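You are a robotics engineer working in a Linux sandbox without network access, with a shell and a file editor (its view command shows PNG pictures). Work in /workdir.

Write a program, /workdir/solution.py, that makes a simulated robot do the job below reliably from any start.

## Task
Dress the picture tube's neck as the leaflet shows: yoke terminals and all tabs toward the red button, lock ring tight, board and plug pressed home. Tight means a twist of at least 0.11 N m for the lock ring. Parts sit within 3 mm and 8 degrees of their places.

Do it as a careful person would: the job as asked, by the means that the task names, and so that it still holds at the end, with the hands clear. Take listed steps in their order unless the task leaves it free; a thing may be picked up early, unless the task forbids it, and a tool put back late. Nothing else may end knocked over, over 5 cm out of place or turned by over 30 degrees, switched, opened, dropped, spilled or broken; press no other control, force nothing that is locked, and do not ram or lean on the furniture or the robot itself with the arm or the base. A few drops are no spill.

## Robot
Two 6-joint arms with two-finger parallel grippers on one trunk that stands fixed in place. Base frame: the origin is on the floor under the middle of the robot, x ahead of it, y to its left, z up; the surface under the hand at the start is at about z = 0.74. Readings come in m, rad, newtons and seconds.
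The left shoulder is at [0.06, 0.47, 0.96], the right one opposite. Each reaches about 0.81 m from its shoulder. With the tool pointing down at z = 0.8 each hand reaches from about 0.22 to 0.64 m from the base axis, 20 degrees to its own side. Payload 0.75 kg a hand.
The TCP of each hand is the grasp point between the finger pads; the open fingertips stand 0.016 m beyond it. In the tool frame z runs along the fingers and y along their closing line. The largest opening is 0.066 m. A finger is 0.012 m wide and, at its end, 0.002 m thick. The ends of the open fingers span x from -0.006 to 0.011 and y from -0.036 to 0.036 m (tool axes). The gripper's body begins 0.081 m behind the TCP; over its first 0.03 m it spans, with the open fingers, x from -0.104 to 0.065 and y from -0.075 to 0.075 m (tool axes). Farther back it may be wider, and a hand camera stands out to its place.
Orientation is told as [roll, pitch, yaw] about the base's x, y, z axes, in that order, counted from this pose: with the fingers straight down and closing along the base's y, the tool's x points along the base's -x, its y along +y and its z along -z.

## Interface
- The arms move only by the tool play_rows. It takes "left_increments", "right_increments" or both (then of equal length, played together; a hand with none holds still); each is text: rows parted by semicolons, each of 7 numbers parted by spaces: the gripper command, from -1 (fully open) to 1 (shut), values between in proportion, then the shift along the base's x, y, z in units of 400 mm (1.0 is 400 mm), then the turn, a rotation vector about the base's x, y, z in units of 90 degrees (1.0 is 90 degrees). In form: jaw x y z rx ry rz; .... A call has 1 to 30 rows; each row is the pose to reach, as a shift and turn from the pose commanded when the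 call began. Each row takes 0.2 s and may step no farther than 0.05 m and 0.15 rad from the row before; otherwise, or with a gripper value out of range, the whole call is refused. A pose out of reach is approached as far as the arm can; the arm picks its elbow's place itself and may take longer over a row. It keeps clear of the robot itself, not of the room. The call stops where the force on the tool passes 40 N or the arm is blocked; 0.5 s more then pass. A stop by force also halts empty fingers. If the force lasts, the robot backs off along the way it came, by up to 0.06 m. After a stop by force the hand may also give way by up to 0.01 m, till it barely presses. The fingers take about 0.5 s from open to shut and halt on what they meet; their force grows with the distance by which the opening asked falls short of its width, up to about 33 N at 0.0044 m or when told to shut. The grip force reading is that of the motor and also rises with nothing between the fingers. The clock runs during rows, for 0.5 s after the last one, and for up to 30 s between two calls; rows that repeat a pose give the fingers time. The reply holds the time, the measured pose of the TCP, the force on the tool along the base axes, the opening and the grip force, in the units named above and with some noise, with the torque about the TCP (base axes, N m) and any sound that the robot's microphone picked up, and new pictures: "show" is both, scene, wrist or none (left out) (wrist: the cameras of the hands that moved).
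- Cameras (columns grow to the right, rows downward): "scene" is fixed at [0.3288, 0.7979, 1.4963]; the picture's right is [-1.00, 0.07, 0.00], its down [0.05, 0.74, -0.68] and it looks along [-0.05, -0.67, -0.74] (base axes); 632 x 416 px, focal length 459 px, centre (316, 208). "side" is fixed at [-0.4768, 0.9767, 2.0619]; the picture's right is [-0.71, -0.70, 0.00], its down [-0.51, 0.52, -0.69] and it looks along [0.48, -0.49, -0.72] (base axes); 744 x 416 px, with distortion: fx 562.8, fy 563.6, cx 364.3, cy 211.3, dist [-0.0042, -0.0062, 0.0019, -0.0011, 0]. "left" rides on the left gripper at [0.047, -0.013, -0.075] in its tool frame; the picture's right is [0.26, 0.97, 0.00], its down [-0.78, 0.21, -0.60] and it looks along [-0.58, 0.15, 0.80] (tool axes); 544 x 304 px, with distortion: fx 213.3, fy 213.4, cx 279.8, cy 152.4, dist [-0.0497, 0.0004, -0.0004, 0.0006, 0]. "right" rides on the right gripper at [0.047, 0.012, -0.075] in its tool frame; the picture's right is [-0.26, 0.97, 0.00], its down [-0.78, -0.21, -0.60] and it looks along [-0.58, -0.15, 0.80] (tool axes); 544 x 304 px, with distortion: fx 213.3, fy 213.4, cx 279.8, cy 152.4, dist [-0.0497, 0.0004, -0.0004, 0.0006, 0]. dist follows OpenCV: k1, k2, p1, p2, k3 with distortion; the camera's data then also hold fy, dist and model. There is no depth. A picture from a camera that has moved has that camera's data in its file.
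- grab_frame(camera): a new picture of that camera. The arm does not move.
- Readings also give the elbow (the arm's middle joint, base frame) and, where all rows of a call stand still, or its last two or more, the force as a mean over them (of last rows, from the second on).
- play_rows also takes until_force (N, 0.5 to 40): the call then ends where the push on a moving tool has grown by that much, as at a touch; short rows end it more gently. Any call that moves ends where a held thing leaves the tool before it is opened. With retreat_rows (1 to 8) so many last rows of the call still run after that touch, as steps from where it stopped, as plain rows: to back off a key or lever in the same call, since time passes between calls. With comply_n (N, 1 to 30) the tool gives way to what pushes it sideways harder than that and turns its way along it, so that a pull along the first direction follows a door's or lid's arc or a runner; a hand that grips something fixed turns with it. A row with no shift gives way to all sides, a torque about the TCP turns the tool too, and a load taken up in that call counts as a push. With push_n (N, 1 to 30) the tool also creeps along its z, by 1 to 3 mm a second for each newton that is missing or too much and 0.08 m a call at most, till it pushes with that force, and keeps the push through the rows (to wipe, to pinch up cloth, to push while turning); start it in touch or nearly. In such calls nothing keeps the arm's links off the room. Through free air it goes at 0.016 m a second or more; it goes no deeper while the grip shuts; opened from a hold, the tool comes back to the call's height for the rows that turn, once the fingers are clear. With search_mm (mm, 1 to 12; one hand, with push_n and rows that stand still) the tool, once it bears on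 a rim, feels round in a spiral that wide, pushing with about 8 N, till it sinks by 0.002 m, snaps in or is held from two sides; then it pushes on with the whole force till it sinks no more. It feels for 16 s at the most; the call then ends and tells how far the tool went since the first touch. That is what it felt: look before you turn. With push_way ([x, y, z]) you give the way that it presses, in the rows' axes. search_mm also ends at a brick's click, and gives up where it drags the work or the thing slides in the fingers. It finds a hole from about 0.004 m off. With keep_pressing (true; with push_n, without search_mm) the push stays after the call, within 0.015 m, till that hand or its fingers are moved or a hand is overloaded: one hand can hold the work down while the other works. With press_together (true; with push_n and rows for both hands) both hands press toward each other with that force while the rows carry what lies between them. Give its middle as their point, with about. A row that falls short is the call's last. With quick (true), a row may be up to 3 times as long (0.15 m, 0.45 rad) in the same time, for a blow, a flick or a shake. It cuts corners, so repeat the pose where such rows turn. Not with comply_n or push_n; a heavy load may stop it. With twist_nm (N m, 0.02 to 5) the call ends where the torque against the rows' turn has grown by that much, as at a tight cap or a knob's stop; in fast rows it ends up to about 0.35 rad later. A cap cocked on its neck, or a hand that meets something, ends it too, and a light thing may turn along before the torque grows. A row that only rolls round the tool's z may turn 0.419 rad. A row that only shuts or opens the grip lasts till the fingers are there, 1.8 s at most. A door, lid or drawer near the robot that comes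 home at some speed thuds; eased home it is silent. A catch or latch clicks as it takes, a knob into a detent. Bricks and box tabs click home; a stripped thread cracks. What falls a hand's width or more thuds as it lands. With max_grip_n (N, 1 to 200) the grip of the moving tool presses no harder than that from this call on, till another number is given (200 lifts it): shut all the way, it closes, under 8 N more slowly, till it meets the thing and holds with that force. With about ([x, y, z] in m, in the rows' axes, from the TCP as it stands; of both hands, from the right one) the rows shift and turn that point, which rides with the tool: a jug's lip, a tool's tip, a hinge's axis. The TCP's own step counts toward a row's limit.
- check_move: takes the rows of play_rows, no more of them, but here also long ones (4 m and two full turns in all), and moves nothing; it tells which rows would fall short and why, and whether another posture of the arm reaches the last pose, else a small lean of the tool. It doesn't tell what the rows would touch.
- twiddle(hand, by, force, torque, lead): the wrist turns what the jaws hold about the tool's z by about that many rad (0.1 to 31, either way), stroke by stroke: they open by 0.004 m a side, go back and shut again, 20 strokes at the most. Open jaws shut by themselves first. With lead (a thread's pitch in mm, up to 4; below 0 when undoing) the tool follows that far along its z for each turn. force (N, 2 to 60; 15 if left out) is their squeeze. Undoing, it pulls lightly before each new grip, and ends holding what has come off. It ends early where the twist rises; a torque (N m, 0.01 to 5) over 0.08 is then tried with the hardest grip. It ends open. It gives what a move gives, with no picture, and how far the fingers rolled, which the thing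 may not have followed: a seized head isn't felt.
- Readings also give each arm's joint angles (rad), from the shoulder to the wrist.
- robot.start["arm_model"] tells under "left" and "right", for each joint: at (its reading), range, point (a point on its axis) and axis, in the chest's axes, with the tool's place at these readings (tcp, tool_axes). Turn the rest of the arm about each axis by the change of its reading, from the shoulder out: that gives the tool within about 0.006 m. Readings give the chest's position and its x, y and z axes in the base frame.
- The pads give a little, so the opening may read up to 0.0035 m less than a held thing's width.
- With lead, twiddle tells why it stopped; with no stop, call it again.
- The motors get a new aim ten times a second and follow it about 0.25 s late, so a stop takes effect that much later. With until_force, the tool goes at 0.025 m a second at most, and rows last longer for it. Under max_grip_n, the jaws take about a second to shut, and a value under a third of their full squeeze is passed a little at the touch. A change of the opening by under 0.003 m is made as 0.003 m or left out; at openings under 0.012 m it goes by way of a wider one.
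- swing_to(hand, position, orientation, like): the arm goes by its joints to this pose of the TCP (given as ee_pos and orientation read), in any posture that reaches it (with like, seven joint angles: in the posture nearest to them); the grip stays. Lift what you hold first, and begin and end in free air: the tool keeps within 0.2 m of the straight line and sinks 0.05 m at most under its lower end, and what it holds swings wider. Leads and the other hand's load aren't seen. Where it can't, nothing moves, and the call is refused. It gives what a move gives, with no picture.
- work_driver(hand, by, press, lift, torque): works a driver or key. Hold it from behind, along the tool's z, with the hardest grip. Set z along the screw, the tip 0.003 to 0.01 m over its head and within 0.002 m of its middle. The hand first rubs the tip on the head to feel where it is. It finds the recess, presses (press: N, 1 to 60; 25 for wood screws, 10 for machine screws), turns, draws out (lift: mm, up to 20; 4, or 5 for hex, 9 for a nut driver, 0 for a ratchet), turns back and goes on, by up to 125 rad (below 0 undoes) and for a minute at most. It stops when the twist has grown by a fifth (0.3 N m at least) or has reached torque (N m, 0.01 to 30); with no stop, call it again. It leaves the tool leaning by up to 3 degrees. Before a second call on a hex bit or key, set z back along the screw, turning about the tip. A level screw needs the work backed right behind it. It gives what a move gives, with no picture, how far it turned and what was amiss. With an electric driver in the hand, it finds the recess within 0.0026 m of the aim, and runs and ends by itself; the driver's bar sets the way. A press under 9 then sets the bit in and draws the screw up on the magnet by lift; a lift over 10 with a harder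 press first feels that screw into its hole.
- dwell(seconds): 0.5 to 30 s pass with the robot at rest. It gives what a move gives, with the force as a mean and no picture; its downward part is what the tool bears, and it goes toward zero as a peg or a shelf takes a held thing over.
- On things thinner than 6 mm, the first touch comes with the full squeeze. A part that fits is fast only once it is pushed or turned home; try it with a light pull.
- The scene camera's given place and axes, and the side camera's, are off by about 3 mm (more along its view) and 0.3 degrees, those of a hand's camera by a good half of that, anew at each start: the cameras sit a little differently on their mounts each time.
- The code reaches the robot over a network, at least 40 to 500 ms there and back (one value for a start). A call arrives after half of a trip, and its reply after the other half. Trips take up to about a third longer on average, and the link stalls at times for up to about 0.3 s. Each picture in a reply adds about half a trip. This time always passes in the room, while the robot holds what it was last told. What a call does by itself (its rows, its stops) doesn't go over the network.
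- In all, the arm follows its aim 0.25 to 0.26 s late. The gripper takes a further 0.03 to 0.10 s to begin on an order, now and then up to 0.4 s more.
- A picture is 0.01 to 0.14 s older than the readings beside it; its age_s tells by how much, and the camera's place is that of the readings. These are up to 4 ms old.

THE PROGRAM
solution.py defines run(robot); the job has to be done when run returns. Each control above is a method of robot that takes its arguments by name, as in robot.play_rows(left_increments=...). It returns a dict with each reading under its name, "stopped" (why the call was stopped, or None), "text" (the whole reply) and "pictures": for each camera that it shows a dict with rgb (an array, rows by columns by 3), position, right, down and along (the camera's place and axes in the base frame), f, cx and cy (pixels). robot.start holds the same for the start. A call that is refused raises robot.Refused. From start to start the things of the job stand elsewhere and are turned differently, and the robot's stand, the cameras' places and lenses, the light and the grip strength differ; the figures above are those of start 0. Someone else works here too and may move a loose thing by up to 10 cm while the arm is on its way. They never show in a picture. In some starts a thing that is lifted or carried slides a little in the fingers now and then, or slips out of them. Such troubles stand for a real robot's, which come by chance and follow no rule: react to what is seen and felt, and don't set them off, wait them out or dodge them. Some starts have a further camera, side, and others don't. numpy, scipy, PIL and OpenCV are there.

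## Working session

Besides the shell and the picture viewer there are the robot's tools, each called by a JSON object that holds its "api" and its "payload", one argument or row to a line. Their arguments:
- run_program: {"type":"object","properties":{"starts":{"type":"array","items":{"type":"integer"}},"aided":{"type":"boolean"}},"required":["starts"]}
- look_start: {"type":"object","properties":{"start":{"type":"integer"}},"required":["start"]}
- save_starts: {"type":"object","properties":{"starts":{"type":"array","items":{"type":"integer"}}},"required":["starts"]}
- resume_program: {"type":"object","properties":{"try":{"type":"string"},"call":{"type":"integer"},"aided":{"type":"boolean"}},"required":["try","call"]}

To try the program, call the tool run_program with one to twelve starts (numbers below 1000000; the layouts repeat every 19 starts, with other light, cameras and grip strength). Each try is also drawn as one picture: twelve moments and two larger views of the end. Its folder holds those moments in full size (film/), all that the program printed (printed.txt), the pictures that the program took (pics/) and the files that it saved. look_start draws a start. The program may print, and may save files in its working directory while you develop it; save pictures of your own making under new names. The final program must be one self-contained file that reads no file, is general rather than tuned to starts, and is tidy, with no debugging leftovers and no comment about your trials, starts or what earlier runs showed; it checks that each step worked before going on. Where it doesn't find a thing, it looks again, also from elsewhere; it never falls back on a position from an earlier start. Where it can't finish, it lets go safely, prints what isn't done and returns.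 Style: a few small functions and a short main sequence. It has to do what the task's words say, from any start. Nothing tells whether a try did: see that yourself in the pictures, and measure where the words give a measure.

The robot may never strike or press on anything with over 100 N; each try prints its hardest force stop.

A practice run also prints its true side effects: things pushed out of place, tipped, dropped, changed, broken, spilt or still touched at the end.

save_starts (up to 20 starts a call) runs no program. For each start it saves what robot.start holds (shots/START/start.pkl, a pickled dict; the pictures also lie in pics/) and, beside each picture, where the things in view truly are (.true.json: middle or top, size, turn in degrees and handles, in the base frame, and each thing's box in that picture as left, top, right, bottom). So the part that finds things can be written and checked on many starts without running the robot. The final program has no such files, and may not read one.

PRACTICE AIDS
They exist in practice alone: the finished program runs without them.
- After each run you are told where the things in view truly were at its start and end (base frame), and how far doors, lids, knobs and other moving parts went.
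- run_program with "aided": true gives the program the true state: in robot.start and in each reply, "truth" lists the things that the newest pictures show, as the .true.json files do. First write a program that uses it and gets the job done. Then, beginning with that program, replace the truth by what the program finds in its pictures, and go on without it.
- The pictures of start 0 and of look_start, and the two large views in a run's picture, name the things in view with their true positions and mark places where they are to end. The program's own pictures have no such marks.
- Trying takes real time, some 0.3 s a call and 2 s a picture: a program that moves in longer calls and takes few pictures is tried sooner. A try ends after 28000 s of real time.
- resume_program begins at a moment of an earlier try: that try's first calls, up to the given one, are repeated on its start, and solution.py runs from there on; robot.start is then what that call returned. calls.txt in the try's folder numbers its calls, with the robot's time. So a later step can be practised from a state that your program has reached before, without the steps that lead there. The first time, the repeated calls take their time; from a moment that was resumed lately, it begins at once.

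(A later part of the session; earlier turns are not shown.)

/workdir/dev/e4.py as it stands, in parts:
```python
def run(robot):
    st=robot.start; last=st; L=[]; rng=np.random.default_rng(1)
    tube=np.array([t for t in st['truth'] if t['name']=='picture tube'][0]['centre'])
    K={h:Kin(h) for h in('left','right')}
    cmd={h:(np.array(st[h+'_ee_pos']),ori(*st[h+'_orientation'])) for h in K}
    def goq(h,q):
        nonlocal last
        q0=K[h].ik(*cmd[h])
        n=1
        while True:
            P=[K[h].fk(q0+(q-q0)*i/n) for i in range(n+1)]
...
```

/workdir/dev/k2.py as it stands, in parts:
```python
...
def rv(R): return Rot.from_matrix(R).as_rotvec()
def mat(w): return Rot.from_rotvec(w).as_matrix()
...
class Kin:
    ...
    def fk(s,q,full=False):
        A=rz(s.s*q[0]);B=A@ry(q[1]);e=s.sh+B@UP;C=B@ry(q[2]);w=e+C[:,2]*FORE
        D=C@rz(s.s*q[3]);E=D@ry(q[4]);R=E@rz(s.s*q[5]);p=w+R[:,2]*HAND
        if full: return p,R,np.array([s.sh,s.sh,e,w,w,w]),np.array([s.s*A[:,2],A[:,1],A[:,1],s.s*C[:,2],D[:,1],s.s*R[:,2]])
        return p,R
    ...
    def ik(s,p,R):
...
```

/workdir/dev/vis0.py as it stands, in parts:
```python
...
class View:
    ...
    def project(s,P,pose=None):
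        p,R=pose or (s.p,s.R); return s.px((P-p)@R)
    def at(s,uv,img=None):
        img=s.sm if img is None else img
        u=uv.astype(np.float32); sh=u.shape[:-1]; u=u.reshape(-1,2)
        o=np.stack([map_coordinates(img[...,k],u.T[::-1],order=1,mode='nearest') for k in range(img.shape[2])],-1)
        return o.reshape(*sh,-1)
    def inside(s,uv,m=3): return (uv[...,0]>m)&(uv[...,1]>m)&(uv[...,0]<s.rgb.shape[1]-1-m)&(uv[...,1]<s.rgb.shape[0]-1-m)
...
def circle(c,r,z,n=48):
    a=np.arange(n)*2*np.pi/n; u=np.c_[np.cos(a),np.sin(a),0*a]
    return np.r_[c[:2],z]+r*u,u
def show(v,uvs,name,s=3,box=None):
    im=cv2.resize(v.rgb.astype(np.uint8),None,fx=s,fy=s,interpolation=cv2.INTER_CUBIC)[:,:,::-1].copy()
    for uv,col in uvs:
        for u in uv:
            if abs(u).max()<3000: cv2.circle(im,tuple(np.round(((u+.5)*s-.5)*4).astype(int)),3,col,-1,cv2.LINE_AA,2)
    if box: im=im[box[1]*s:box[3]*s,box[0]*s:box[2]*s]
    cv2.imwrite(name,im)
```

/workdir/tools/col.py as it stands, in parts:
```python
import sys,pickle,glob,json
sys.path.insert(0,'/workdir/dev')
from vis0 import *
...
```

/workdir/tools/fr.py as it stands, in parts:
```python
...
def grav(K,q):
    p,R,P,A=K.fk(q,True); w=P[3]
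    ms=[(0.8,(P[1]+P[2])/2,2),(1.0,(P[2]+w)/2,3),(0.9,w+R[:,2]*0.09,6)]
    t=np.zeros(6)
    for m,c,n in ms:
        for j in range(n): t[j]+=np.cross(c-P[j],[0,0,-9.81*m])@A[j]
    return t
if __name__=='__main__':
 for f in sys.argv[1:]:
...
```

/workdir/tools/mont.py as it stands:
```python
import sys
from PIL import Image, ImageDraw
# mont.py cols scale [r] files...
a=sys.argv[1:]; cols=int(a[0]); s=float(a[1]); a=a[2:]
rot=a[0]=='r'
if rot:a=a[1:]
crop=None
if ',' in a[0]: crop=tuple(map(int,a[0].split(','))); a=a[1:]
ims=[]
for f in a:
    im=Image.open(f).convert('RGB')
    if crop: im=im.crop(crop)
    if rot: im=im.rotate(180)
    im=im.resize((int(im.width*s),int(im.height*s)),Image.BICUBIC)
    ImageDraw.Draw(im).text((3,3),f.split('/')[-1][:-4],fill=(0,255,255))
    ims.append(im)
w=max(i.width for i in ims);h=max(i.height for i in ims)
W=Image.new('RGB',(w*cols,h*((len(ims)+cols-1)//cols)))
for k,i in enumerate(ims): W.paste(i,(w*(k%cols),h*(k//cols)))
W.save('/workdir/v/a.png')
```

```bash
cd /workdir; cat >> dev/vis0.py <<'E'
def feat(c):
    L=np.log(c+6); return np.stack([L.mean(-1),L[...,0]-L[...,1]-.12,L[...,1]-L[...,2]-.12],-1)
def ramp(x,a,b): return np.clip((x-a)/(b-a),0,1)
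HUES={'red':(8,20,.6),'yellow':(84,13,.8),'blue':(-130,25,.42),'orange':(54,14,.8),'green':(138,25,.55)}
GREYS={'grey':(3.75,5.0),'white':(4.45,6),'black':(0,4.1)}
def like(F,name):
    l,a,b=np.moveaxis(F,-1,0); c=np.hypot(a,b)
    if name in HUES:
        h,w,m=HUES[name]; d=abs((np.degrees(np.arctan2(b,a))-h+180)%360-180)
        return ramp(d,w*1.4,w*.7)*ramp(c,m*.75,m*1.15)
    lo,hi=GREYS[name]
    return ramp(c,.2,.1)*ramp(a,-.14,-.07)*ramp(l,lo-.15,lo+.15)*ramp(l,hi+.15,hi-.15)
def ortho(v,z,lo,hi,step,pose=None,img=None):
    xs=np.arange(lo[0],hi[0],step);ys=np.arange(lo[1],hi[1],step)
    X,Y=np.meshgrid(xs,ys,indexing='ij');P=np.dstack([X,Y,X*0+z]); p,R=pose or (v.p,v.R)
    uv=v.project(P,pose).astype(np.float32); C=(P-p)@R; ok=v.inside(uv,1)&(C[...,2]>.55*np.hypot(C[...,0],C[...,1]))
    return cv2.remap(v.sm if img is None else img,uv[...,0],uv[...,1],cv2.INTER_LINEAR),ok,P
def annulus(r0,r1,step,n):
    g=np.hypot(*np.mgrid[-n:n+1,-n:n+1])*step; k=ramp(g,r0-step/2,r0+step/2)*ramp(g,r1+step/2,r1-step/2); return (k/k.sum()).astype(np.float32)
def steps(v,uv,n,w,colour):
    """edge offsets along n (pointing out of the coloured thing)"""
    t=np.arange(-w-3,w+3.01,.5); c=v.at(uv[:,None]+n[:,None]*t[:,None]); m=like(feat(c),colour)
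    cs=np.cumsum(m,1); k=np.arange(6,len(t)-6)
    sc=(cs[:,k-1]-cs[:,k-6])/5-(cs[:,k+5]-cs[:,k])/5-0.02*abs(t[k])
    b=k[sc.argmax(1)]; q=sc.max(1); t0=t[b]
    for _ in range(2):
        s=np.arange(-2.5,2.6,.5); c=v.at(uv[:,None]+n[:,None]*(t0[:,None]+s)[...,None])
        d=c[:,0]-c[:,-1]; al=np.clip(((c-c[:,-1:])*d[:,None]).sum(2)/((d*d).sum(1)[:,None]+1e-6),0,1)
        t0=t0-2.5+(al[:,1:]+al[:,:-1]).sum(1)*.25
    return t0,(q>.35)&(abs(t0-t[b])<1.8)&(np.linalg.norm(d,axis=1)>10)
E
cat > tools/pose.py <<'E'
import sys,pickle,glob,json,itertools
sys.path.insert(0,'/workdir/dev')
from vis0 import *
np.set_printoptions(precision=2,suppress=True,linewidth=200)
names={(-.09,.16):'black',(-.085,.24):'red',(-.095,.315):'blue',(-.005,.315):'grey',(-.09,-.16):'grey',(-.095,-.235):'blue',(-.085,-.31):'yellow',(-.01,-.235):'yellow',(-.01,-.31):'red'}
DIM={'black':(.027,.0185,.756,.762),'grey':(.0205,.0155,.756,.759),'white':(.0203,.015,.748,.76)}
for c in('red','blue','yellow'):DIM[c]=(.022,.0155,.756,.76)
def rings(st):
    tb=np.array([t for t in st['truth'] if t['name']=='picture tube'][0]['centre'])
    return [(tb[:2]+k,c) for k,c in names.items()]+[(np.array(t['centre'][:2]),'white') for t in st['truth'] if t['name']=='lock ring']
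def fingers(pics):
    s=np.percentile(np.array([p['rgb'].astype(np.float32).max(2) for p in pics]),70,axis=0)
    return cv2.dilate((s<62).astype(np.uint8),np.ones((7,7)))
def solve(v,rs,fm):
    pose=(v.p,v.R); det=[]
    for c,col in rs:
        R,r,z0,z1=DIM[col]
        im,ok,P=ortho(v,z1,c-.075,c+.075,.001); m=(like(feat(im),col)*ok).astype(np.float32)
        k=annulus(r+.001,R-.001,.001,35)-.5*annulus(R+.002,R+.006,.001,35)-.5*annulus(0.004,r-.004,.001,35)
        s=cv2.filter2D(m,-1,k)[35:-35,35:-35]; i=np.unravel_index(s.argmax(),s.shape)
        if s.max()>.5 and np.linalg.norm(v.p[:2]-c)<.3: det.append((np.r_[c,z1],v.project(P[35:-35,35:-35][i])))
    if len(det)<3: return None
    X=np.array([d[0] for d in det]);U=np.array([d[1] for d in det])
    r=least_squares(lambda x:np.r_[(v.project(X,(v.p+x[:3],v.R@mat(x[3:])))-U).ravel(),x[:3]/.01,x[3:]/.08],np.zeros(6),loss='soft_l1'); pose=(v.p+r.x[:3],v.R@mat(r.x[3:]))
    for w in(3,2,2):
        O=[]
        for i,(c,col) in enumerate(rs):
            R,r,z0,z1=DIM[col]
            if np.linalg.norm(np.r_[c,z1]-pose[0])>.36: continue
            for rad,sg in((R,1),(r,-1)):
                p,u=circle(c,rad,z1,40); face=((pose[0]-p)*u*sg).sum(1)>0
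                W=np.outer(face,[0,0,z0-z1]); Pm=p+W*.5
                uv=v.project(Pm,pose);t=v.project(Pm+np.cross([0,0,1],u*sg)*1e-4,pose)-uv;t/=np.linalg.norm(t,axis=1)[:,None]+1e-12; n=np.c_[-t[:,1],t[:,0]]
                t0,ok=steps(v,uv,n,w,col); j=np.clip(uv.round().astype(int),0,[543,303]); ok&=v.inside(uv,5)&(fm[j[:,1],j[:,0]]==0)
                if col=='white': ok&=~face
                if sg>0 and col in HUES: ok&=abs(u[:,1])>.35
                O.append(np.c_[p,W,u*sg,uv+n*t0[:,None],n,np.full(len(p),i),np.full(len(p),sg)][ok])
        O=np.concatenate(O)
        if len(O)<100: return None
        def res(x): return np.r_[((v.project(O[:,:3]+O[:,3:6]*(.5+x[6]),(pose[0]+x[:3],pose[1]@mat(x[3:6])))-O[:,9:11])*O[:,11:13]).sum(1)+x[7],x[6:]]
        r=least_squares(res,np.zeros(8),loss='cauchy',f_scale=.5); pose=(pose[0]+r.x[:3],pose[1]@mat(r.x[3:6]))
    return pose,O,r.fun[:-2],r.x[6:]
if __name__=='__main__':
  for f in sys.argv[1:]:
    st,L=pickle.load(open(f,'rb')); rs=rings(st); out=[]
    for h in('left','right'):
        D=[x for x in L if x[0]==h and x[3]]; fm=fingers([x[3] for x in D])
        for k,x in enumerate(D):
            v=View(x[3]); r=solve(v,rs,fm)
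            if r is None: continue
            pose,O,rr,nu=r
            out.append((h,k,x,r))
            if k<14: print(h,k,len(O),len(set(O[:,13])),'med %.2f'%np.median(abs(rr)),nu,(pose[0]-v.p)*1e3,np.degrees(rv(pose[1]@v.R.T)),np.degrees(rv(v.R.T@pose[1])))
    pickle.dump(out,open(f.replace('L.pkl','P.pkl'),'wb')); print(len(out))
E
python3 tools/pose.py runs/006_start1/L.pkl > v/o1.txt & python3 tools/pose.py runs/006_start8/L.pkl; wait; tail -1 v/o1.txt
```

```text
left 1 195 4 med 0.57 [-0.24  0.23] [  6.44 -11.08   1.78] [1.52 2.63 2.86] [ 1.81  3.57 -1.19]
left 2 219 4 med 0.44 [0.24 0.11] [ -0.64  -8.98 -10.45] [1.38 0.79 1.78] [-0.48  2.24 -0.69]
left 3 169 4 med 0.32 [-0.17  0.36] [ 14.51  -6.14 -11.28] [1.46 3.18 3.92] [-0.31  4.79 -2.13]
left 4 193 4 med 0.53 [0.29 0.14] [-5.53  1.   -1.92] [-0.99 -0.15  1.74] [ 0.77  0.69 -1.72]
left 5 218 4 med 0.63 [0.43 0.05] [-6.   -7.02 -9.32] [1.05 0.57 0.95] [-1.09  0.59 -0.89]
left 8 147 4 med 0.33 [-0.06  0.09] [-0.2   1.11 -1.92] [-1.19  1.02  2.01] [ 0.8   0.66 -2.32]
left 10 159 3 med 0.42 [0.11 0.12] [ 23.74 -18.55 -15.98] [4.92 5.82 4.  ] [-5.2   6.86  0.07]
left 11 161 3 med 0.47 [0.06 0.26] [ 6.19 26.25 33.43] [-8.86  3.24  3.36] [ 6.09 -0.6  -7.93]
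right 0 241 6 med 0.34 [-0.06  0.41] [-3.75  1.93  2.02] [-3.    3.57 -4.29] [2.75 0.86 5.64]
right 1 233 6 med 0.40 [-0.3   0.52] [-11.32 -16.94   6.36] [ 2.9   0.5  -3.52] [1.22 0.7  4.37]
right 2 236 6 med 0.31 [-0.26  0.69] [-2.49 -7.51 -1.49] [-0.33  1.16 -4.34] [ 0.74 -3.66  2.51]
right 3 236 5 med 0.26 [-0.11  0.46] [1.61 1.14 4.02] [-0.66  4.26 -3.57] [ 4.41 -1.64  3.04]
right 4 294 6 med 0.49 [0.59 0.14] [30.23  2.85  2.15] [-2.23  9.36 -4.87] [ 8.58 -6.11  2.31]
right 5 225 6 med 0.37 [-0.19  0.52] [  0.26 -14.61  -4.87] [ 0.48  4.42 -4.26] [-4.22 -0.54  4.45]
right 6 143 4 med 0.22 [0.04 0.63] [11.82 -2.03 -0.54] [-1.92  4.09 -5.59] [ 2.04 -6.88  0.24]
right 7 306 6 med 0.50 [-0.65  0.62] [-10.68  -1.71  -2.16] [ 1.17  2.76 -4.67] [ 0.45 -1.11  5.41]
right 8 277 5 med 0.50 [0.41 0.09] [-5.95 -6.55  0.08] [-0.37  1.24 -5.46] [ 1.3  -1.87  5.12]
right 10 240 5 med 0.35 [-0.05  0.21] [ -2.81 -23.86  -1.83] [ 4.6   2.26 -4.45] [2.49 1.81 6.05]
right 11 183 5 med 0.27 [0.04 0.5 ] [11.62  1.31  3.55] [-0.55  6.56 -3.72] [ 3.36 -6.74  0.66]
right 13 206 5 med 0.43 [0.01 0.64] [ 1.11 -9.57  5.33] [ 0.59  2.55 -4.31] [ 2.72 -3.49  2.43]
35
30
```

```bash
cd /workdir; cat > tools/dim.py <<'E'
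import sys,pickle,glob,json,itertools
sys.path.insert(0,'/workdir/dev');sys.path.insert(0,'/workdir/tools')
from pose import *
ims=[]
for f,c,col in(('ring0',(.415,-.135),'yellow'),('ring1',(.335,-.06),'grey'),('lock0',(.42,-.06),'white'),('cush0',(.335,.26),'black')):
    r,l=pickle.load(open(f'runs/004_start15/{f}.pkl','rb')); v=View(list(r['pictures'].values())[0]); c=np.array(c)
    R,r,z0,z1=DIM[col]
    im,ok,P=ortho(v,z1,c-.055,c+.055,.001); m=(like(feat(im),col)*ok).astype(np.float32)
    k=annulus(r+.001,R-.001,.001,35)-.5*annulus(R+.002,R+.006,.001,35)-.5*annulus(0.004,r-.004,.001,35)
    s=cv2.filter2D(m,-1,k)[35:-35,35:-35]; i=np.unravel_index(s.argmax(),s.shape)
    x=np.r_[P[35:-35,35:-35][i],0,0,r,.5,0]
    def pts(x,face=None):
        Ro=mat([x[3],x[4],0]);o=[];fs=[];T=[]
        for j,(rad,sg) in enumerate(((R,1),(x[5],-1))):
            p,u=circle(np.zeros(2),rad,0,60); fa=(((v.p-x[:3])@Ro-p)*u*sg).sum(1)>0 if face is None else face[j]
            o.append((p+np.outer(fa,[0,0,(z0-z1)*x[6]]))@Ro.T+x[:3]);fs.append(fa);T.append(np.cross([0,0,1],u*sg)@Ro.T)
        return np.concatenate(o),np.concatenate(T),fs
    for w in(5,3,2,2):
        P,T,fa=pts(x); uv=v.project(P);t=v.project(P+T*1e-4)-uv;t/=np.linalg.norm(t,axis=1)[:,None]; n=np.c_[-t[:,1],t[:,0]]
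        t0,ok=steps(v,uv,n,w,col); e=uv+n*t0[:,None]
        if col=='white': ok&=~np.concatenate(fa)
        rr=least_squares(lambda x:np.r_[((v.project(pts(x,fa)[0])-e)*n).sum(1)[ok],x[7],(x[6]-.5),x[3:5]*10],x,loss='cauchy',f_scale=.4,x_scale='jac'); x=rr.x
    print(f,ok.sum(),'med %.2f'%np.median(abs(rr.fun)),x[:3]*1e3,np.degrees(x[3:5]),'r',x[5]*1e3,'k',x[6])
    u0=v.project(x[:3]).astype(int)
    show(v,[(v.project(pts(x)[0]),(0,255,0)),(e[ok],(0,0,255))],f'v/{f}.png',6,(u0[0]-70,max(0,u0[1]-65),u0[0]+70,u0[1]+65))
E
python3 tools/dim.py; python3 tools/mont.py 2 1 v/{ring0,ring1,lock0,cush0}.png
```

```text
ring0 102 med 0.12 [ 418.26 -138.89  763.9 ] [-0.99  2.29] r 14.789777801122085 k 0.651012288456897
ring1 117 med 0.18 [335.13 -65.44 760.5 ] [-1.29  0.42] r 14.968673964637157 k -0.03424907252648386
lock0 63 med 0.07 [418.78 -64.27 763.19] [-1.24  1.52] r 14.781708611319715 k 0.5
cush0 83 med 0.21 [331.64 261.   765.12] [-2.09 -0.04] r 18.606164174600234 k 0.6040099100413063
```

View /workdir/v/a.png

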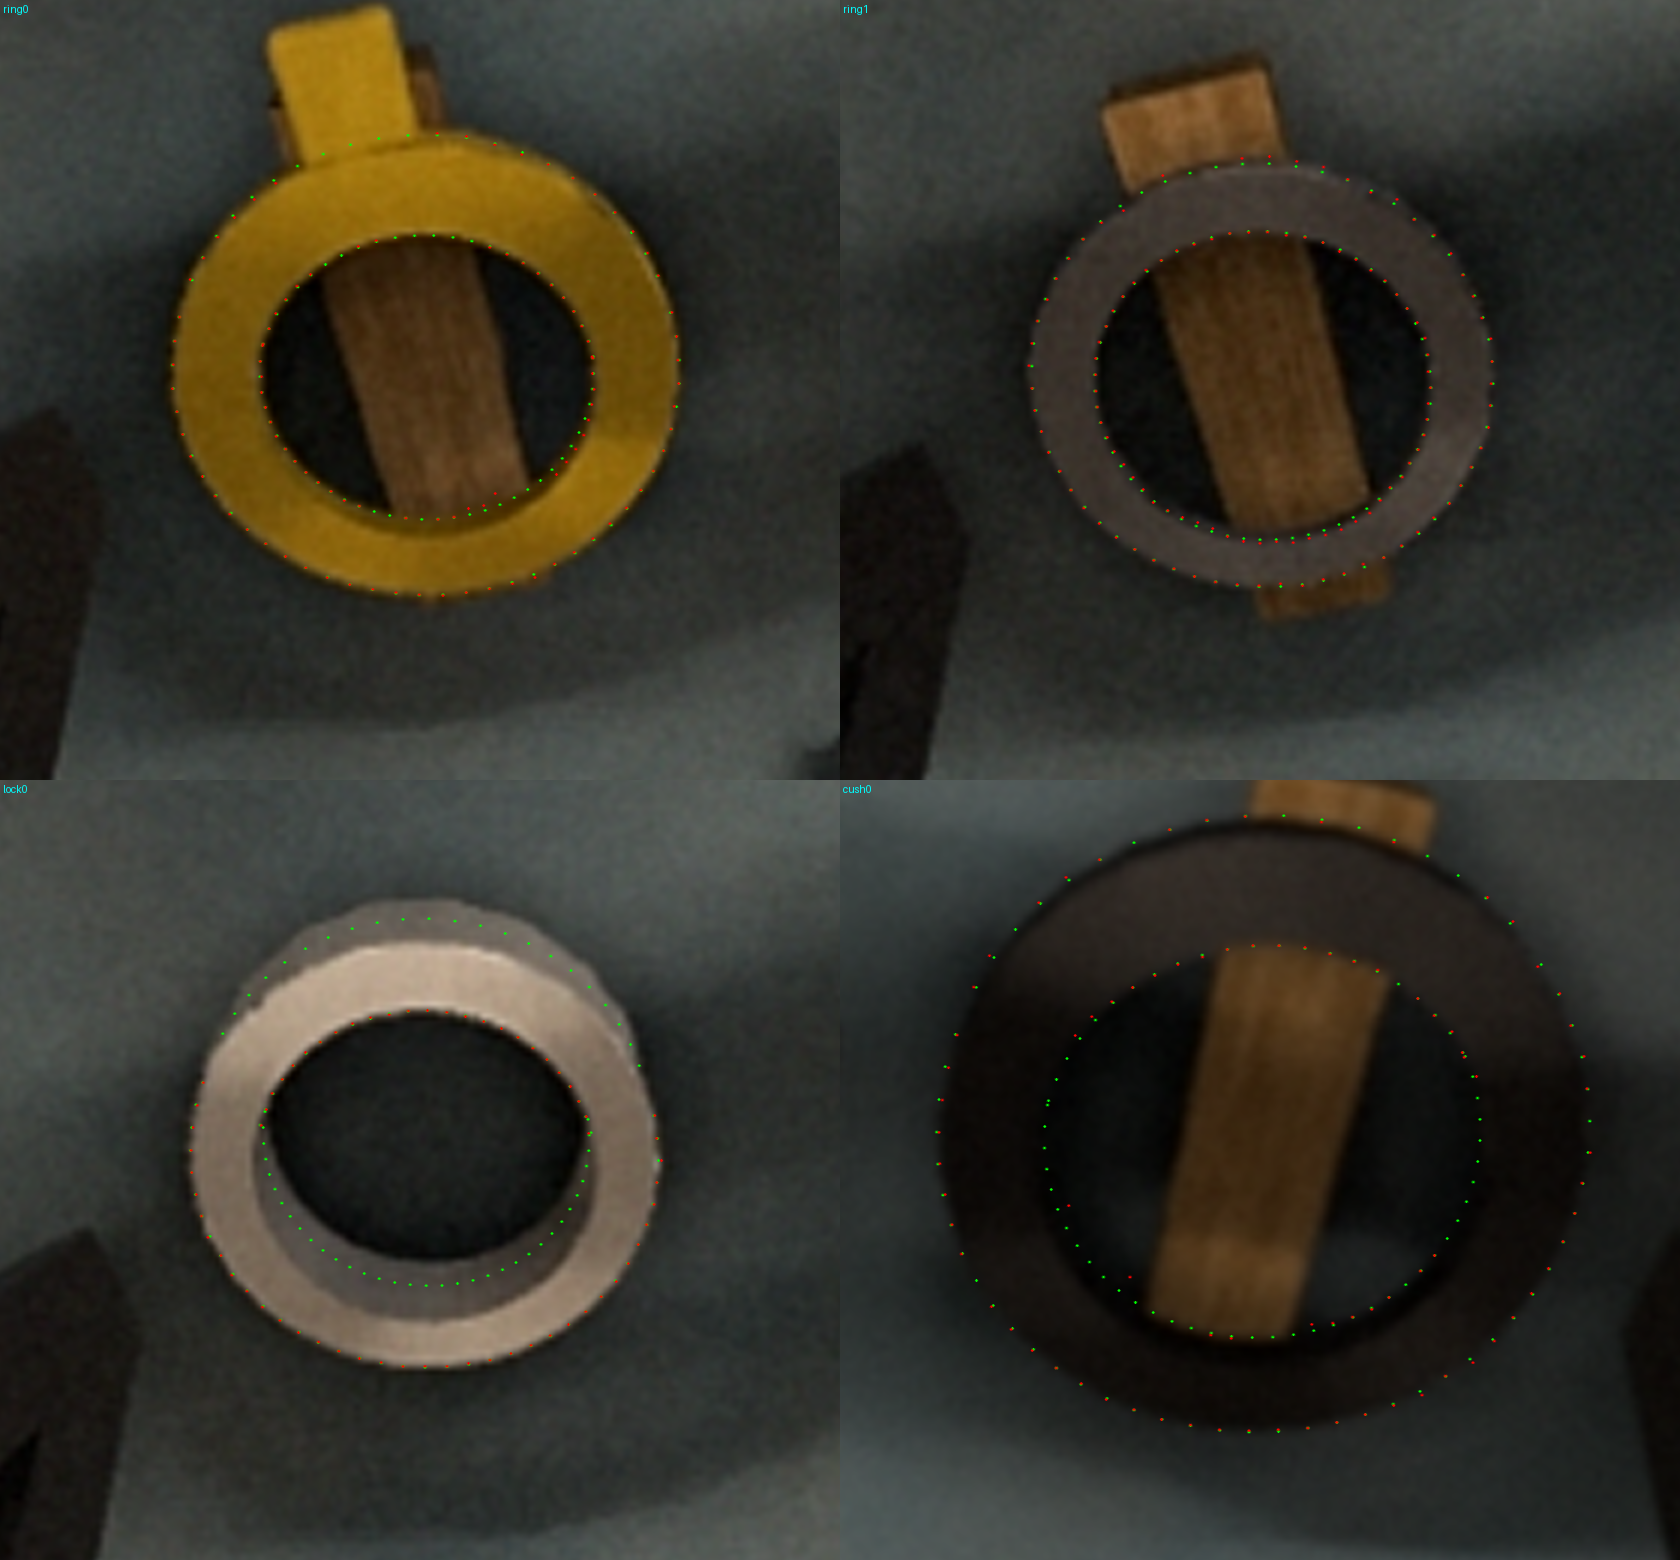

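```bash
cd /workdir; sed -i 's/\.0155/.0150/g; s/(.0203,.015,/(.0202,.015,/' tools/pose.py; python3 tools/pose.py runs/006_start1/L.pkl > v/o1.txt & python3 tools/pose.py runs/006_start8/L.pkl | cut -c1-40 | head -30 | awk '{printf "%s ", $6}'; wait; cat > tools/bundle.py <<'E'
import sys,pickle,glob,json,itertools
sys.path.insert(0,'/workdir/dev');sys.path.insert(0,'/workdir/tools')
from pose import *
from fr import grav
MP={'left':np.array([.0467,-.0124,-.0755]),'right':np.array([.0467,.0124,-.0755])}
MR={'left':mat(np.radians([-31.15,-23.97,72.45])),'right':mat(np.radians([-25.7,-33.37,100.8]))}
def run(f,h,use,verbose=False):
    out=[o for o in pickle.load(open(f,'rb')) if o[0]==h and np.median(abs(o[3][2]))<.42]; K=Kin(h)
    D=[]
    for _,k,x,(pose,O,rr,nu) in out:
        v=View(x[3]); R=v.R@MR[h].T; p=v.p-R@MP[h]; q=K.ik(p,R)
        D.append((v,q,grav(K,q),O[::2],np.sign(x[1]-q),k))
    blocks={'j':6,'sag':6,'base':6,'cam':6,'intr':3,'play':6,'gsign':6,'k':2}
    prior={'j':.05,'sag':.02,'base':.02,'cam':np.r_[[.003]*3,[.004]*3],'intr':np.array([2,2,2.]),'play':.01,'gsign':.02,'k':.5,'tool':np.r_[[.01]*3,[.06]*3]}
    blocks['tool']=6
    idx={};n=0
    for b in blocks: idx[b]=slice(n,n+blocks[b]); n+=blocks[b]
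    sig=np.concatenate([np.ones(blocks[b])*prior[b] for b in blocks]); act=np.concatenate([np.arange(n)[idx[b]] for b in use+['k']])
    def cam(x,d):
        v,q,G,O,s,k=d
        p,R=K.fk(q+x[idx['j']]+x[idx['sag']]*G+x[idx['play']]*s+x[idx['gsign']]*np.tanh(G/.1)); b=x[idx['base']]; Rb=mat(b[3:]); p=Rb@(p-K.sh)+K.sh+b[:3];R=Rb@R
        t=x[idx['tool']]; p=p+R@t[:3]; R=R@mat(t[3:])
        c=x[idx['cam']]; return p+R@(MP[h]+c[:3]),R@mat(c[3:])@MR[h]
    def one(x,d,pose):
        v,q,G,O,s,k=d; kk=x[idx['k']]; i=x[idx['intr']]
        uv=v.project(O[:,:3]+O[:,3:6]*(.5+kk[0]),pose); uv=(uv-v.c)*(1+i[2]/213)+v.c+i[:2]
        return ((uv-O[:,9:11])*O[:,11:13]).sum(1)+kk[1]
    def full(y): x=np.zeros(n);x[act]=y*sig[act];return x
    def res(y):
        x=full(y); return np.concatenate([one(x,d,cam(x,d)) for d in D]+[y])
    r=least_squares(res,np.zeros(len(act)),loss='soft_l1',f_scale=.5); x=full(r.x)
    print(f[-12:-6],h,len(D),'+'.join(use),'med %.3f'%np.median(abs(r.fun)),*[f'\n     {b} {x[idx[b]]*(1e3 if b not in("intr","k") else 1)}' for b in use+['k'] if verbose])
    return x,D,cam
if __name__=='__main__':
  for f in glob.glob('runs/006*/P.pkl'):
    for h in('left','right'):
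        for use in (['j','cam'],['j','cam','sag'],['j','cam','sag','base'],['j','cam','sag','base','tool'],['j','cam','sag','base','tool','play'],['j','cam','sag','base','tool','play','gsign','intr']):
            run(f,h,use,len(use)in(3,8))
E
time python3 tools/bundle.py
```

```text
0.68 0.50 0.19 0.57 0.40 0.36 0.40 0.64 0.50 0.44 0.44 0.41 0.38 0.49 0.25 0.48 0.56 0.43 0.26 0.65  start1 left 6 j+cam med 0.870
start1 left 6 j+cam+sag med 0.739 
     j [ 16.8  56.7  50.2 -30.8 -96.9  42.7] 
     cam [  4.6  -2.1 -15.   -0.9 -23.8  -0.1] 
     sag [ -0.    0.   -7.2 -66.1  22.7   0. ] 
     k [ 0.1 -0. ]
start1 left 6 j+cam+sag+base med 0.636
start1 left 6 j+cam+sag+base+tool med 0.636
start1 left 6 j+cam+sag+base+tool+play med 0.717
start1 left 6 j+cam+sag+base+tool+play+gsign+intr med 0.551 
     j [  82.9  106.8  394.6   72.  -218.2   20.4] 
     cam [-0.  -0.3 -0.5 -0.1 -0.2 -0.1] 
     sag [  0.   11.8 -82.5 464.5 -22.2   0. ] 
     base [ 22.4  32.5  24.5  -3.5 -92.8  -4.3] 
     tool [  0.1  -6.7 -21.3 -55.2 -69.8 -34.3] 
     play [ 6.9  4.9  0.9 21.8  1.  20.9] 
     gsign [ -0.    4.2   4.4 -77.9 -12.9  -0. ] 
     intr [-0.2  1.  -0.9] 
     k [ 0. -0.]
start1 right 7 j+cam med 0.745
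start1 right 7 j+cam+sag med 0.701 
     j [ 13.1  10.7 -17.3 -17.2  -8.8  -4.1] 
     cam [  0.1  -1.8  -1.4  -9.2 -14.7   0.1] 
     sag [  0.    0.1   4.9 -22.9  -4.7  -0. ] 
     k [-0.2  0.1]
start1 right 7 j+cam+sag+base med 0.733
start1 right 7 j+cam+sag+base+tool med 0.702
start1 right 7 j+cam+sag+base+tool+play med 0.792
start1 right 7 j+cam+sag+base+tool+play+gsign+intr med 0.700 
     j [123.2  17.7  65.2 -73.  119.4  30.7] 
     cam [-0.2 -0.2  0.4 -0.1  0.1  0.1] 
     sag [   0.    -1.7  -53.7 -258.1    3.     0. ] 
     base [ 18.4 -39.3 -42.5   4.1 -15.7   4.3] 
     tool [ -2.7  -2.8   8.3 -31.3  44.   74.4] 
     play [ -7.7   1.5  11.2 -15.8  13.6   9.8] 
     gsign [-0.   2.4  4.  40.7 44.6 -0. ] 
     intr [ 2.5 -1.8 -2.2] 
     k [-0.2  0.1]
start8 left 5 j+cam med 0.901
start8 left 5 j+cam+sag med 0.840 
     j [ -8.6  16.6 -21.4  23.8  -3.5  30.4] 
     cam [ -1.2  -2.5  -0.6 -13.1   0.3   0. ] 
     sag [  0.   -0.2   5.3 -13.6  -1.3  -0. ] 
     k [-0.2  0.1]
start8 left 5 j+cam+sag+base med 0.755
start8 left 5 j+cam+sag+base+tool med 0.744
start8 left 5 j+cam+sag+base+tool+play med 0.541
start8 left 5 j+cam+sag+base+tool+play+gsign+intr med 0.512 
     j [  3.2  13.2   4.1  51.5 -32.6  13.2] 
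     cam [-0.4 -0.2 -0.4 -0.1 -0.2 -0. ] 
     sag [ 0.  10.5 -1.1  2.3 -0.   0. ] 
     base [ 6.2  7.1 12.5  6.3  1.7 -0.5] 
     tool [ -8.5  -2.4 -21.7 -17.2 -77.8 -20.2] 
     play [ -2.8  14.3  -5.   13.6   6.6 -12.8] 
     gsign [-0.   1.9  0.6  2.2 -3.9 -0. ] 
     intr [-0.4 18.1 -0.2] 
     k [-0.  0.]
start8 right 8 j+cam med 0.826
start8 right 8 j+cam+sag med 0.774 
     j [-21.6  18.1 -10.   32.2  62.7  37. ] 
     cam [ 1.5  2.3  4.7  0.8 -9.5  0. ] 
     sag [-0.  -3.   0.2 -5.1 20.5 -0. ] 
     k [-0.   0.2]
start8 right 8 j+cam+sag+base med 0.598
start8 right 8 j+cam+sag+base+tool med 0.598
start8 right 8 j+cam+sag+base+tool+play med 0.544
start8 right 8 j+cam+sag+base+tool+play+gsign+intr med 0.535 
     j [-0.3 30.  14.4 40.9 36.4 21.7] 
     cam [ 0.3  0.1  0.1  0.1 -0.   0.1] 
     sag [-0.   0.2  0.7 -6.  -1.1  0. ] 
     base [18.3 -3.2 13.6 23.   3.1 -0. ] 
     tool [  4.8   0.7   0.7  17.3 -17.4  38.1] 
     play [ 3.2  0.1 -0.2 -0.6  1.9  4.5] 
     gsign [-0.   3.2  2.   0.1 -2.2 -0. ] 
     intr [-1.8  0.6  2.8] 
     k [-0.   0.2]
real	0m10.869s
user	0m20.234s
sys	0m0.291s
```

```bash
cd /workdir; python3 - <<'E'
import sys
sys.path.insert(0,'tools');sys.path.insert(0,'dev')
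from pose import *
out=pickle.load(open('runs/006_start8/P.pkl','rb'))
for h,k,x,(pose,O,rr,nu) in out:
    if (h,k) in(('right',4),('left',5)):
        v=View(x[3]); show(v,[(v.project(O[:,:3]+O[:,3:6]*(.5+nu[0]),pose),(0,255,0)),(O[:,9:11],(0,0,255))],f'v/{h}.png',4,(100,0,500,170))
E
python3 tools/mont.py 1 1 v/right.png v/left.png
```

```text
(no output)
```

View /workdir/v/a.png

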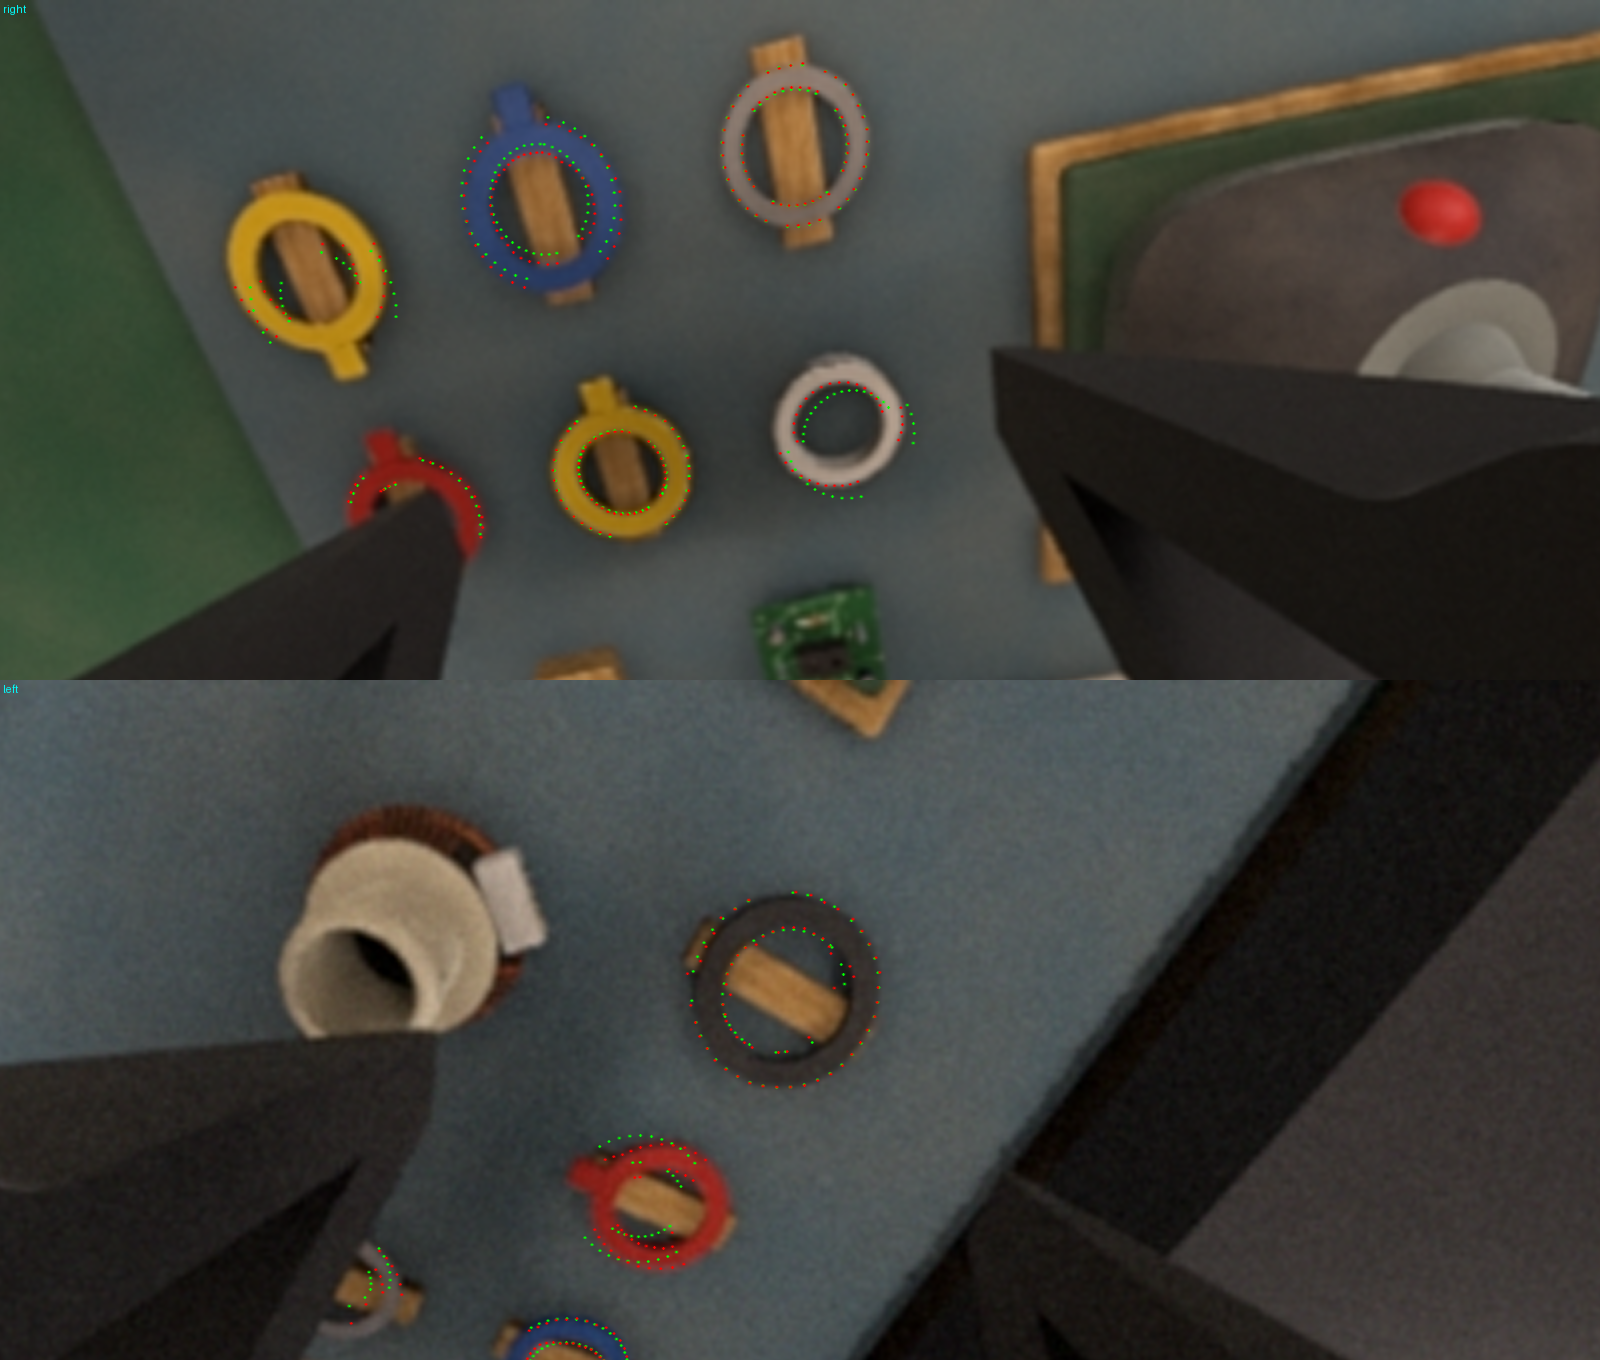

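```bash
cd /workdir; sed -i "s/^names=.*/names={(-.09,.16):'black',(-.09,.24):'red',(-.09,.315):'blue',(-.005,.315):'grey',(-.09,-.16):'grey',(-.09,-.235):'blue',(-.09,-.31):'yellow',(-.005,-.235):'yellow',(-.005,-.31):'red'}/" tools/pose.py; export OMP_NUM_THREADS=1 OPENBLAS_NUM_THREADS=1; python3 tools/pose.py runs/006_start1/L.pkl > v/o1.txt & python3 tools/pose.py runs/006_start8/L.pkl | head -30 | awk '{printf "%s ", $6}'; wait; echo; python3 tools/bundle.py
```

```text
0.42 0.37 0.32 0.31 0.30 0.35 0.28 0.36 0.38 0.44 0.45 0.47 0.35 0.42 0.30 0.35 0.40 0.34 0.48 0.42  
start1 left 9 j+cam med 0.609
start1 left 9 j+cam+sag med 0.599 
     j [ 23.9 -53.1  76.1 -24.2 -79.5  14.2] 
     cam [-1.7  1.5  3.1  1.3  3.5 -0.1] 
     sag [-0.   2.2 -6.9 21.6 -4.8  0. ] 
     k [-0.1  0.2]
start1 left 9 j+cam+sag+base med 0.440
start1 left 9 j+cam+sag+base+tool med 0.435
start1 left 9 j+cam+sag+base+tool+play med 0.409
start1 left 9 j+cam+sag+base+tool+play+gsign+intr med 0.402 
     j [ 12.9 -25.5  25.6 -26.  -64.3   0.4] 
     cam [-0.1 -0.  -0.2 -0.  -0.1 -0. ] 
     sag [-0.   2.  -3.8  5.6 -2.7  0. ] 
     base [-10.6  -2.2  -9.3  13.7  -7.2  -1.9] 
     tool [-0.7 -0.2 -2.7 -3.3 -9.3 -0.6] 
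     play [-0.6  0.9  0.2  1.7  0.9  1.7] 
     gsign [ 0.  -3.   3.  -1.7 -3.1 -0. ] 
     intr [-0.7  1.3  0.1] 
     k [0.2 0.1]
start1 right 9 j+cam med 0.435
start1 right 9 j+cam+sag med 0.440 
     j [  6.2   5.   -5.  -16.9  -3.7 -20. ] 
     cam [-2.7  1.1  1.1 -2.4 -2.3 -0.2] 
     sag [ 0.   0.2  0.2  2.2  5.9 -0. ] 
     k [ 0. -0.]
start1 right 9 j+cam+sag+base med 0.445
start1 right 9 j+cam+sag+base+tool med 0.440
start1 right 9 j+cam+sag+base+tool+play med 0.439
start1 right 9 j+cam+sag+base+tool+play+gsign+intr med 0.433 
     j [  5.7  18.4 -19.  -17.   -1.1  -7.5] 
     cam [-0.2  0.1  0.1 -0.  -0.  -0.1] 
     sag [-0.  -0.7  1.9 -4.   2.5 -0. ] 
     base [-1.9 -1.6 -0.9  0.4 -5.   0.9] 
     tool [ -2.4   0.7   0.7  -0.9  -4.4 -11. ] 
     play [-0.4  0.  -0.1 -0.4 -0.  -1.8] 
     gsign [ 0.   2.4 -2.5  0.6  0.9  0. ] 
     intr [-0.8  0.3 -0.2] 
     k [-0.  0.]
start8 left 11 j+cam med 0.475
start8 left 11 j+cam+sag med 0.466 
     j [ -8.9 -12.4  -4.   26.9 -16.9  14.1] 
     cam [ 1.2  0.4  1.4 -2.7 -7.8 -0.1] 
     sag [-0.   1.   6.1 -5.  -4.1 -0. ] 
     k [0.  0.1]
start8 left 11 j+cam+sag+base med 0.435
start8 left 11 j+cam+sag+base+tool med 0.432
start8 left 11 j+cam+sag+base+tool+play med 0.425
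start8 left 11 j+cam+sag+base+tool+play+gsign+intr med 0.408 
     j [ -3.9 -18.2   8.7  30.5  -9.3   6. ] 
     cam [ 0.1 -0.  -0.2  0.  -0.  -0. ] 
     sag [-0.   0.3  2.  -2.  -5.5  0. ] 
     base [ 1.   0.6 -5.   7.5 -3.5  0.6] 
     tool [ 1.3 -0.2 -2.6  2.  -7.3 -8.8] 
     play [-0.3  0.  -0.1  0.7 -0.8  1.2] 
     gsign [-0.  -2.4  1.3 -1.1  0.3  0. ] 
     intr [-1.   0.3  2.6] 
     k [0.  0.1]
start8 right 17 j+cam med 0.584
start8 right 17 j+cam+sag med 0.577 
     j [-28.2  12.8 -29.8  33.5  74.6  24.9] 
     cam [-0.5 -1.   2.9 -7.7  2.2  0.2] 
     sag [-0.   0.2 -0.6  4.3  3.7 -0. ] 
     k [0.  0.1]
start8 right 17 j+cam+sag+base med 0.496
start8 right 17 j+cam+sag+base+tool med 0.492
start8 right 17 j+cam+sag+base+tool+play med 0.465
start8 right 17 j+cam+sag+base+tool+play+gsign+intr med 0.460 
     j [-6.2 19.5  1.1 42.3 61.5 16. ] 
     cam [-0.1  0.1  0.3 -0.   0.   0.1] 
     sag [ 0.  -0.2 -1.5 44.  61.   0. ] 
     base [ 12.   -5.2   3.6  21.9 -13.2  -1. ] 
     tool [-0.6  1.6  5.2  2.1  4.  25.5] 
     play [-0.6 -1.2  0.3 -1.1 -0.6 -0.8] 
     gsign [-0.   2.5  0.2 -2.1 -6.   0. ] 
     intr [0.5 0.2 1.5] 
     k [0.1 0.1]
```

```bash
cd /workdir; python3 - <<'E'
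import sys
sys.path.insert(0,'tools');sys.path.insert(0,'dev')
from pose import *
cols=list(names.items())+[((0,0),'white')]
for f in ('runs/006_start8/P.pkl','runs/006_start1/P.pkl'):
  out=pickle.load(open(f,'rb')); S={}
  for h,k,x,(pose,O,rr,nu) in out:
    v=View(x[3])
    for i in set(O[:,13]):
        m=O[:,13]==i; o=O[m]
        if m.sum()<50: continue
        P=o[:,:3]+o[:,3:6]*(.5+nu[0]); u0=v.project(P,pose)
        def col(d): return ((v.project(P+d*1e-3,pose)-u0)*o[:,11:13]).sum(1)
        A=np.c_[col(np.array([1,0,0])),col(np.array([0,1,0])),col(o[:,6:9]*(o[:,14:]>0)),col(-o[:,6:9]*(o[:,14:]<0)),col(o[:,3:6]*1e3)]
        r=((u0-o[:,9:11])*o[:,11:13]).sum(1); c=np.linalg.lstsq(A,-r,rcond=None)[0]; c[4]+=.5+nu[0]
        S.setdefault((h,int(i)),[]).append(np.r_[c,np.median(abs(r+A@np.r_[c[:4],c[4]-.5-nu[0]]))])
  for k in sorted(S): print(k,cols[k[1]],len(S[k]),np.mean(S[k],0),np.std(S[k],0))
E
```

```text
('left', 0) ((-0.09, 0.16), 'black') 6 [-0.04  0.39  0.45  0.34  0.56  0.31] [0.25 0.34 0.31 0.32 0.67 0.04]
('left', 1) ((-0.09, 0.24), 'red') 9 [ 0.08 -0.51  0.72  0.03  0.42  0.13] [0.11 0.58 0.19 0.17 0.26 0.03]
('left', 2) ((-0.09, 0.315), 'blue') 7 [0.15 0.37 0.06 0.37 1.35 0.27] [0.19 1.16 0.74 0.37 0.97 0.11]
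('left', 3) ((-0.005, 0.315), 'grey') 9 [-0.08 -0.3   0.42 -0.04  0.54  0.3 ] [0.24 0.38 0.27 0.47 0.36 0.1 ]
('right', 4) ((-0.09, -0.16), 'grey') 11 [ 0.14 -0.31  0.23  0.2   0.2   0.14] [0.2  0.19 0.25 0.09 0.34 0.03]
('right', 5) ((-0.09, -0.235), 'blue') 16 [0.25 0.19 0.61 0.2  0.14 0.11] [0.24 0.32 0.12 0.15 0.25 0.04]
('right', 6) ((-0.09, -0.31), 'yellow') 12 [0.29 0.2  0.66 0.2  0.52 0.21] [0.33 0.51 0.17 0.13 0.39 0.2 ]
('right', 7) ((-0.005, -0.235), 'yellow') 19 [-0.27  0.06  0.87  0.08  0.38  0.11] [0.29 0.34 0.17 0.17 0.3  0.02]
('right', 8) ((-0.005, -0.31), 'red') 15 [-0.22  0.38  0.79  0.03  0.64  0.15] [0.34 0.34 0.12 0.16 0.23 0.04]
('left', 0) ((-0.09, 0.16), 'black') 4 [-0.14  0.29  0.37  0.21  0.85  0.2 ] [0.08 0.24 0.21 0.14 0.16 0.04]
('left', 1) ((-0.09, 0.24), 'red') 8 [ 0.12 -0.47  0.66 -0.01  0.41  0.12] [0.12 0.6  0.17 0.17 0.14 0.04]
('left', 2) ((-0.09, 0.315), 'blue') 7 [0.18 0.28 0.15 0.34 1.14 0.21] [0.33 1.3  0.71 0.4  0.9  0.08]
('left', 3) ((-0.005, 0.315), 'grey') 10 [-0.34 -0.64  0.44 -0.08  0.27  0.24] [0.23 0.56 0.3  0.55 0.26 0.14]
('right', 4) ((-0.09, -0.16), 'grey') 5 [-0.07 -0.2   0.25  0.44 -0.05  0.13] [0.16 0.16 0.18 0.17 0.23 0.04]
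('right', 5) ((-0.09, -0.235), 'blue') 12 [ 0.25 -0.02  0.55  0.3   0.07  0.1 ] [0.22 0.25 0.13 0.09 0.17 0.02]
('right', 6) ((-0.09, -0.31), 'yellow') 11 [0.34 0.23 0.68 0.28 0.36 0.18] [0.44 0.44 0.31 0.27 0.21 0.13]
('right', 7) ((-0.005, -0.235), 'yellow') 18 [-0.29  0.04  0.72  0.25  0.18  0.09] [0.29 0.32 0.14 0.12 0.2  0.02]
('right', 8) ((-0.005, -0.31), 'red') 14 [-0.23  0.14  0.56  0.07  0.41  0.2 ] [0.28 0.41 0.22 0.16 0.29 0.14]
```

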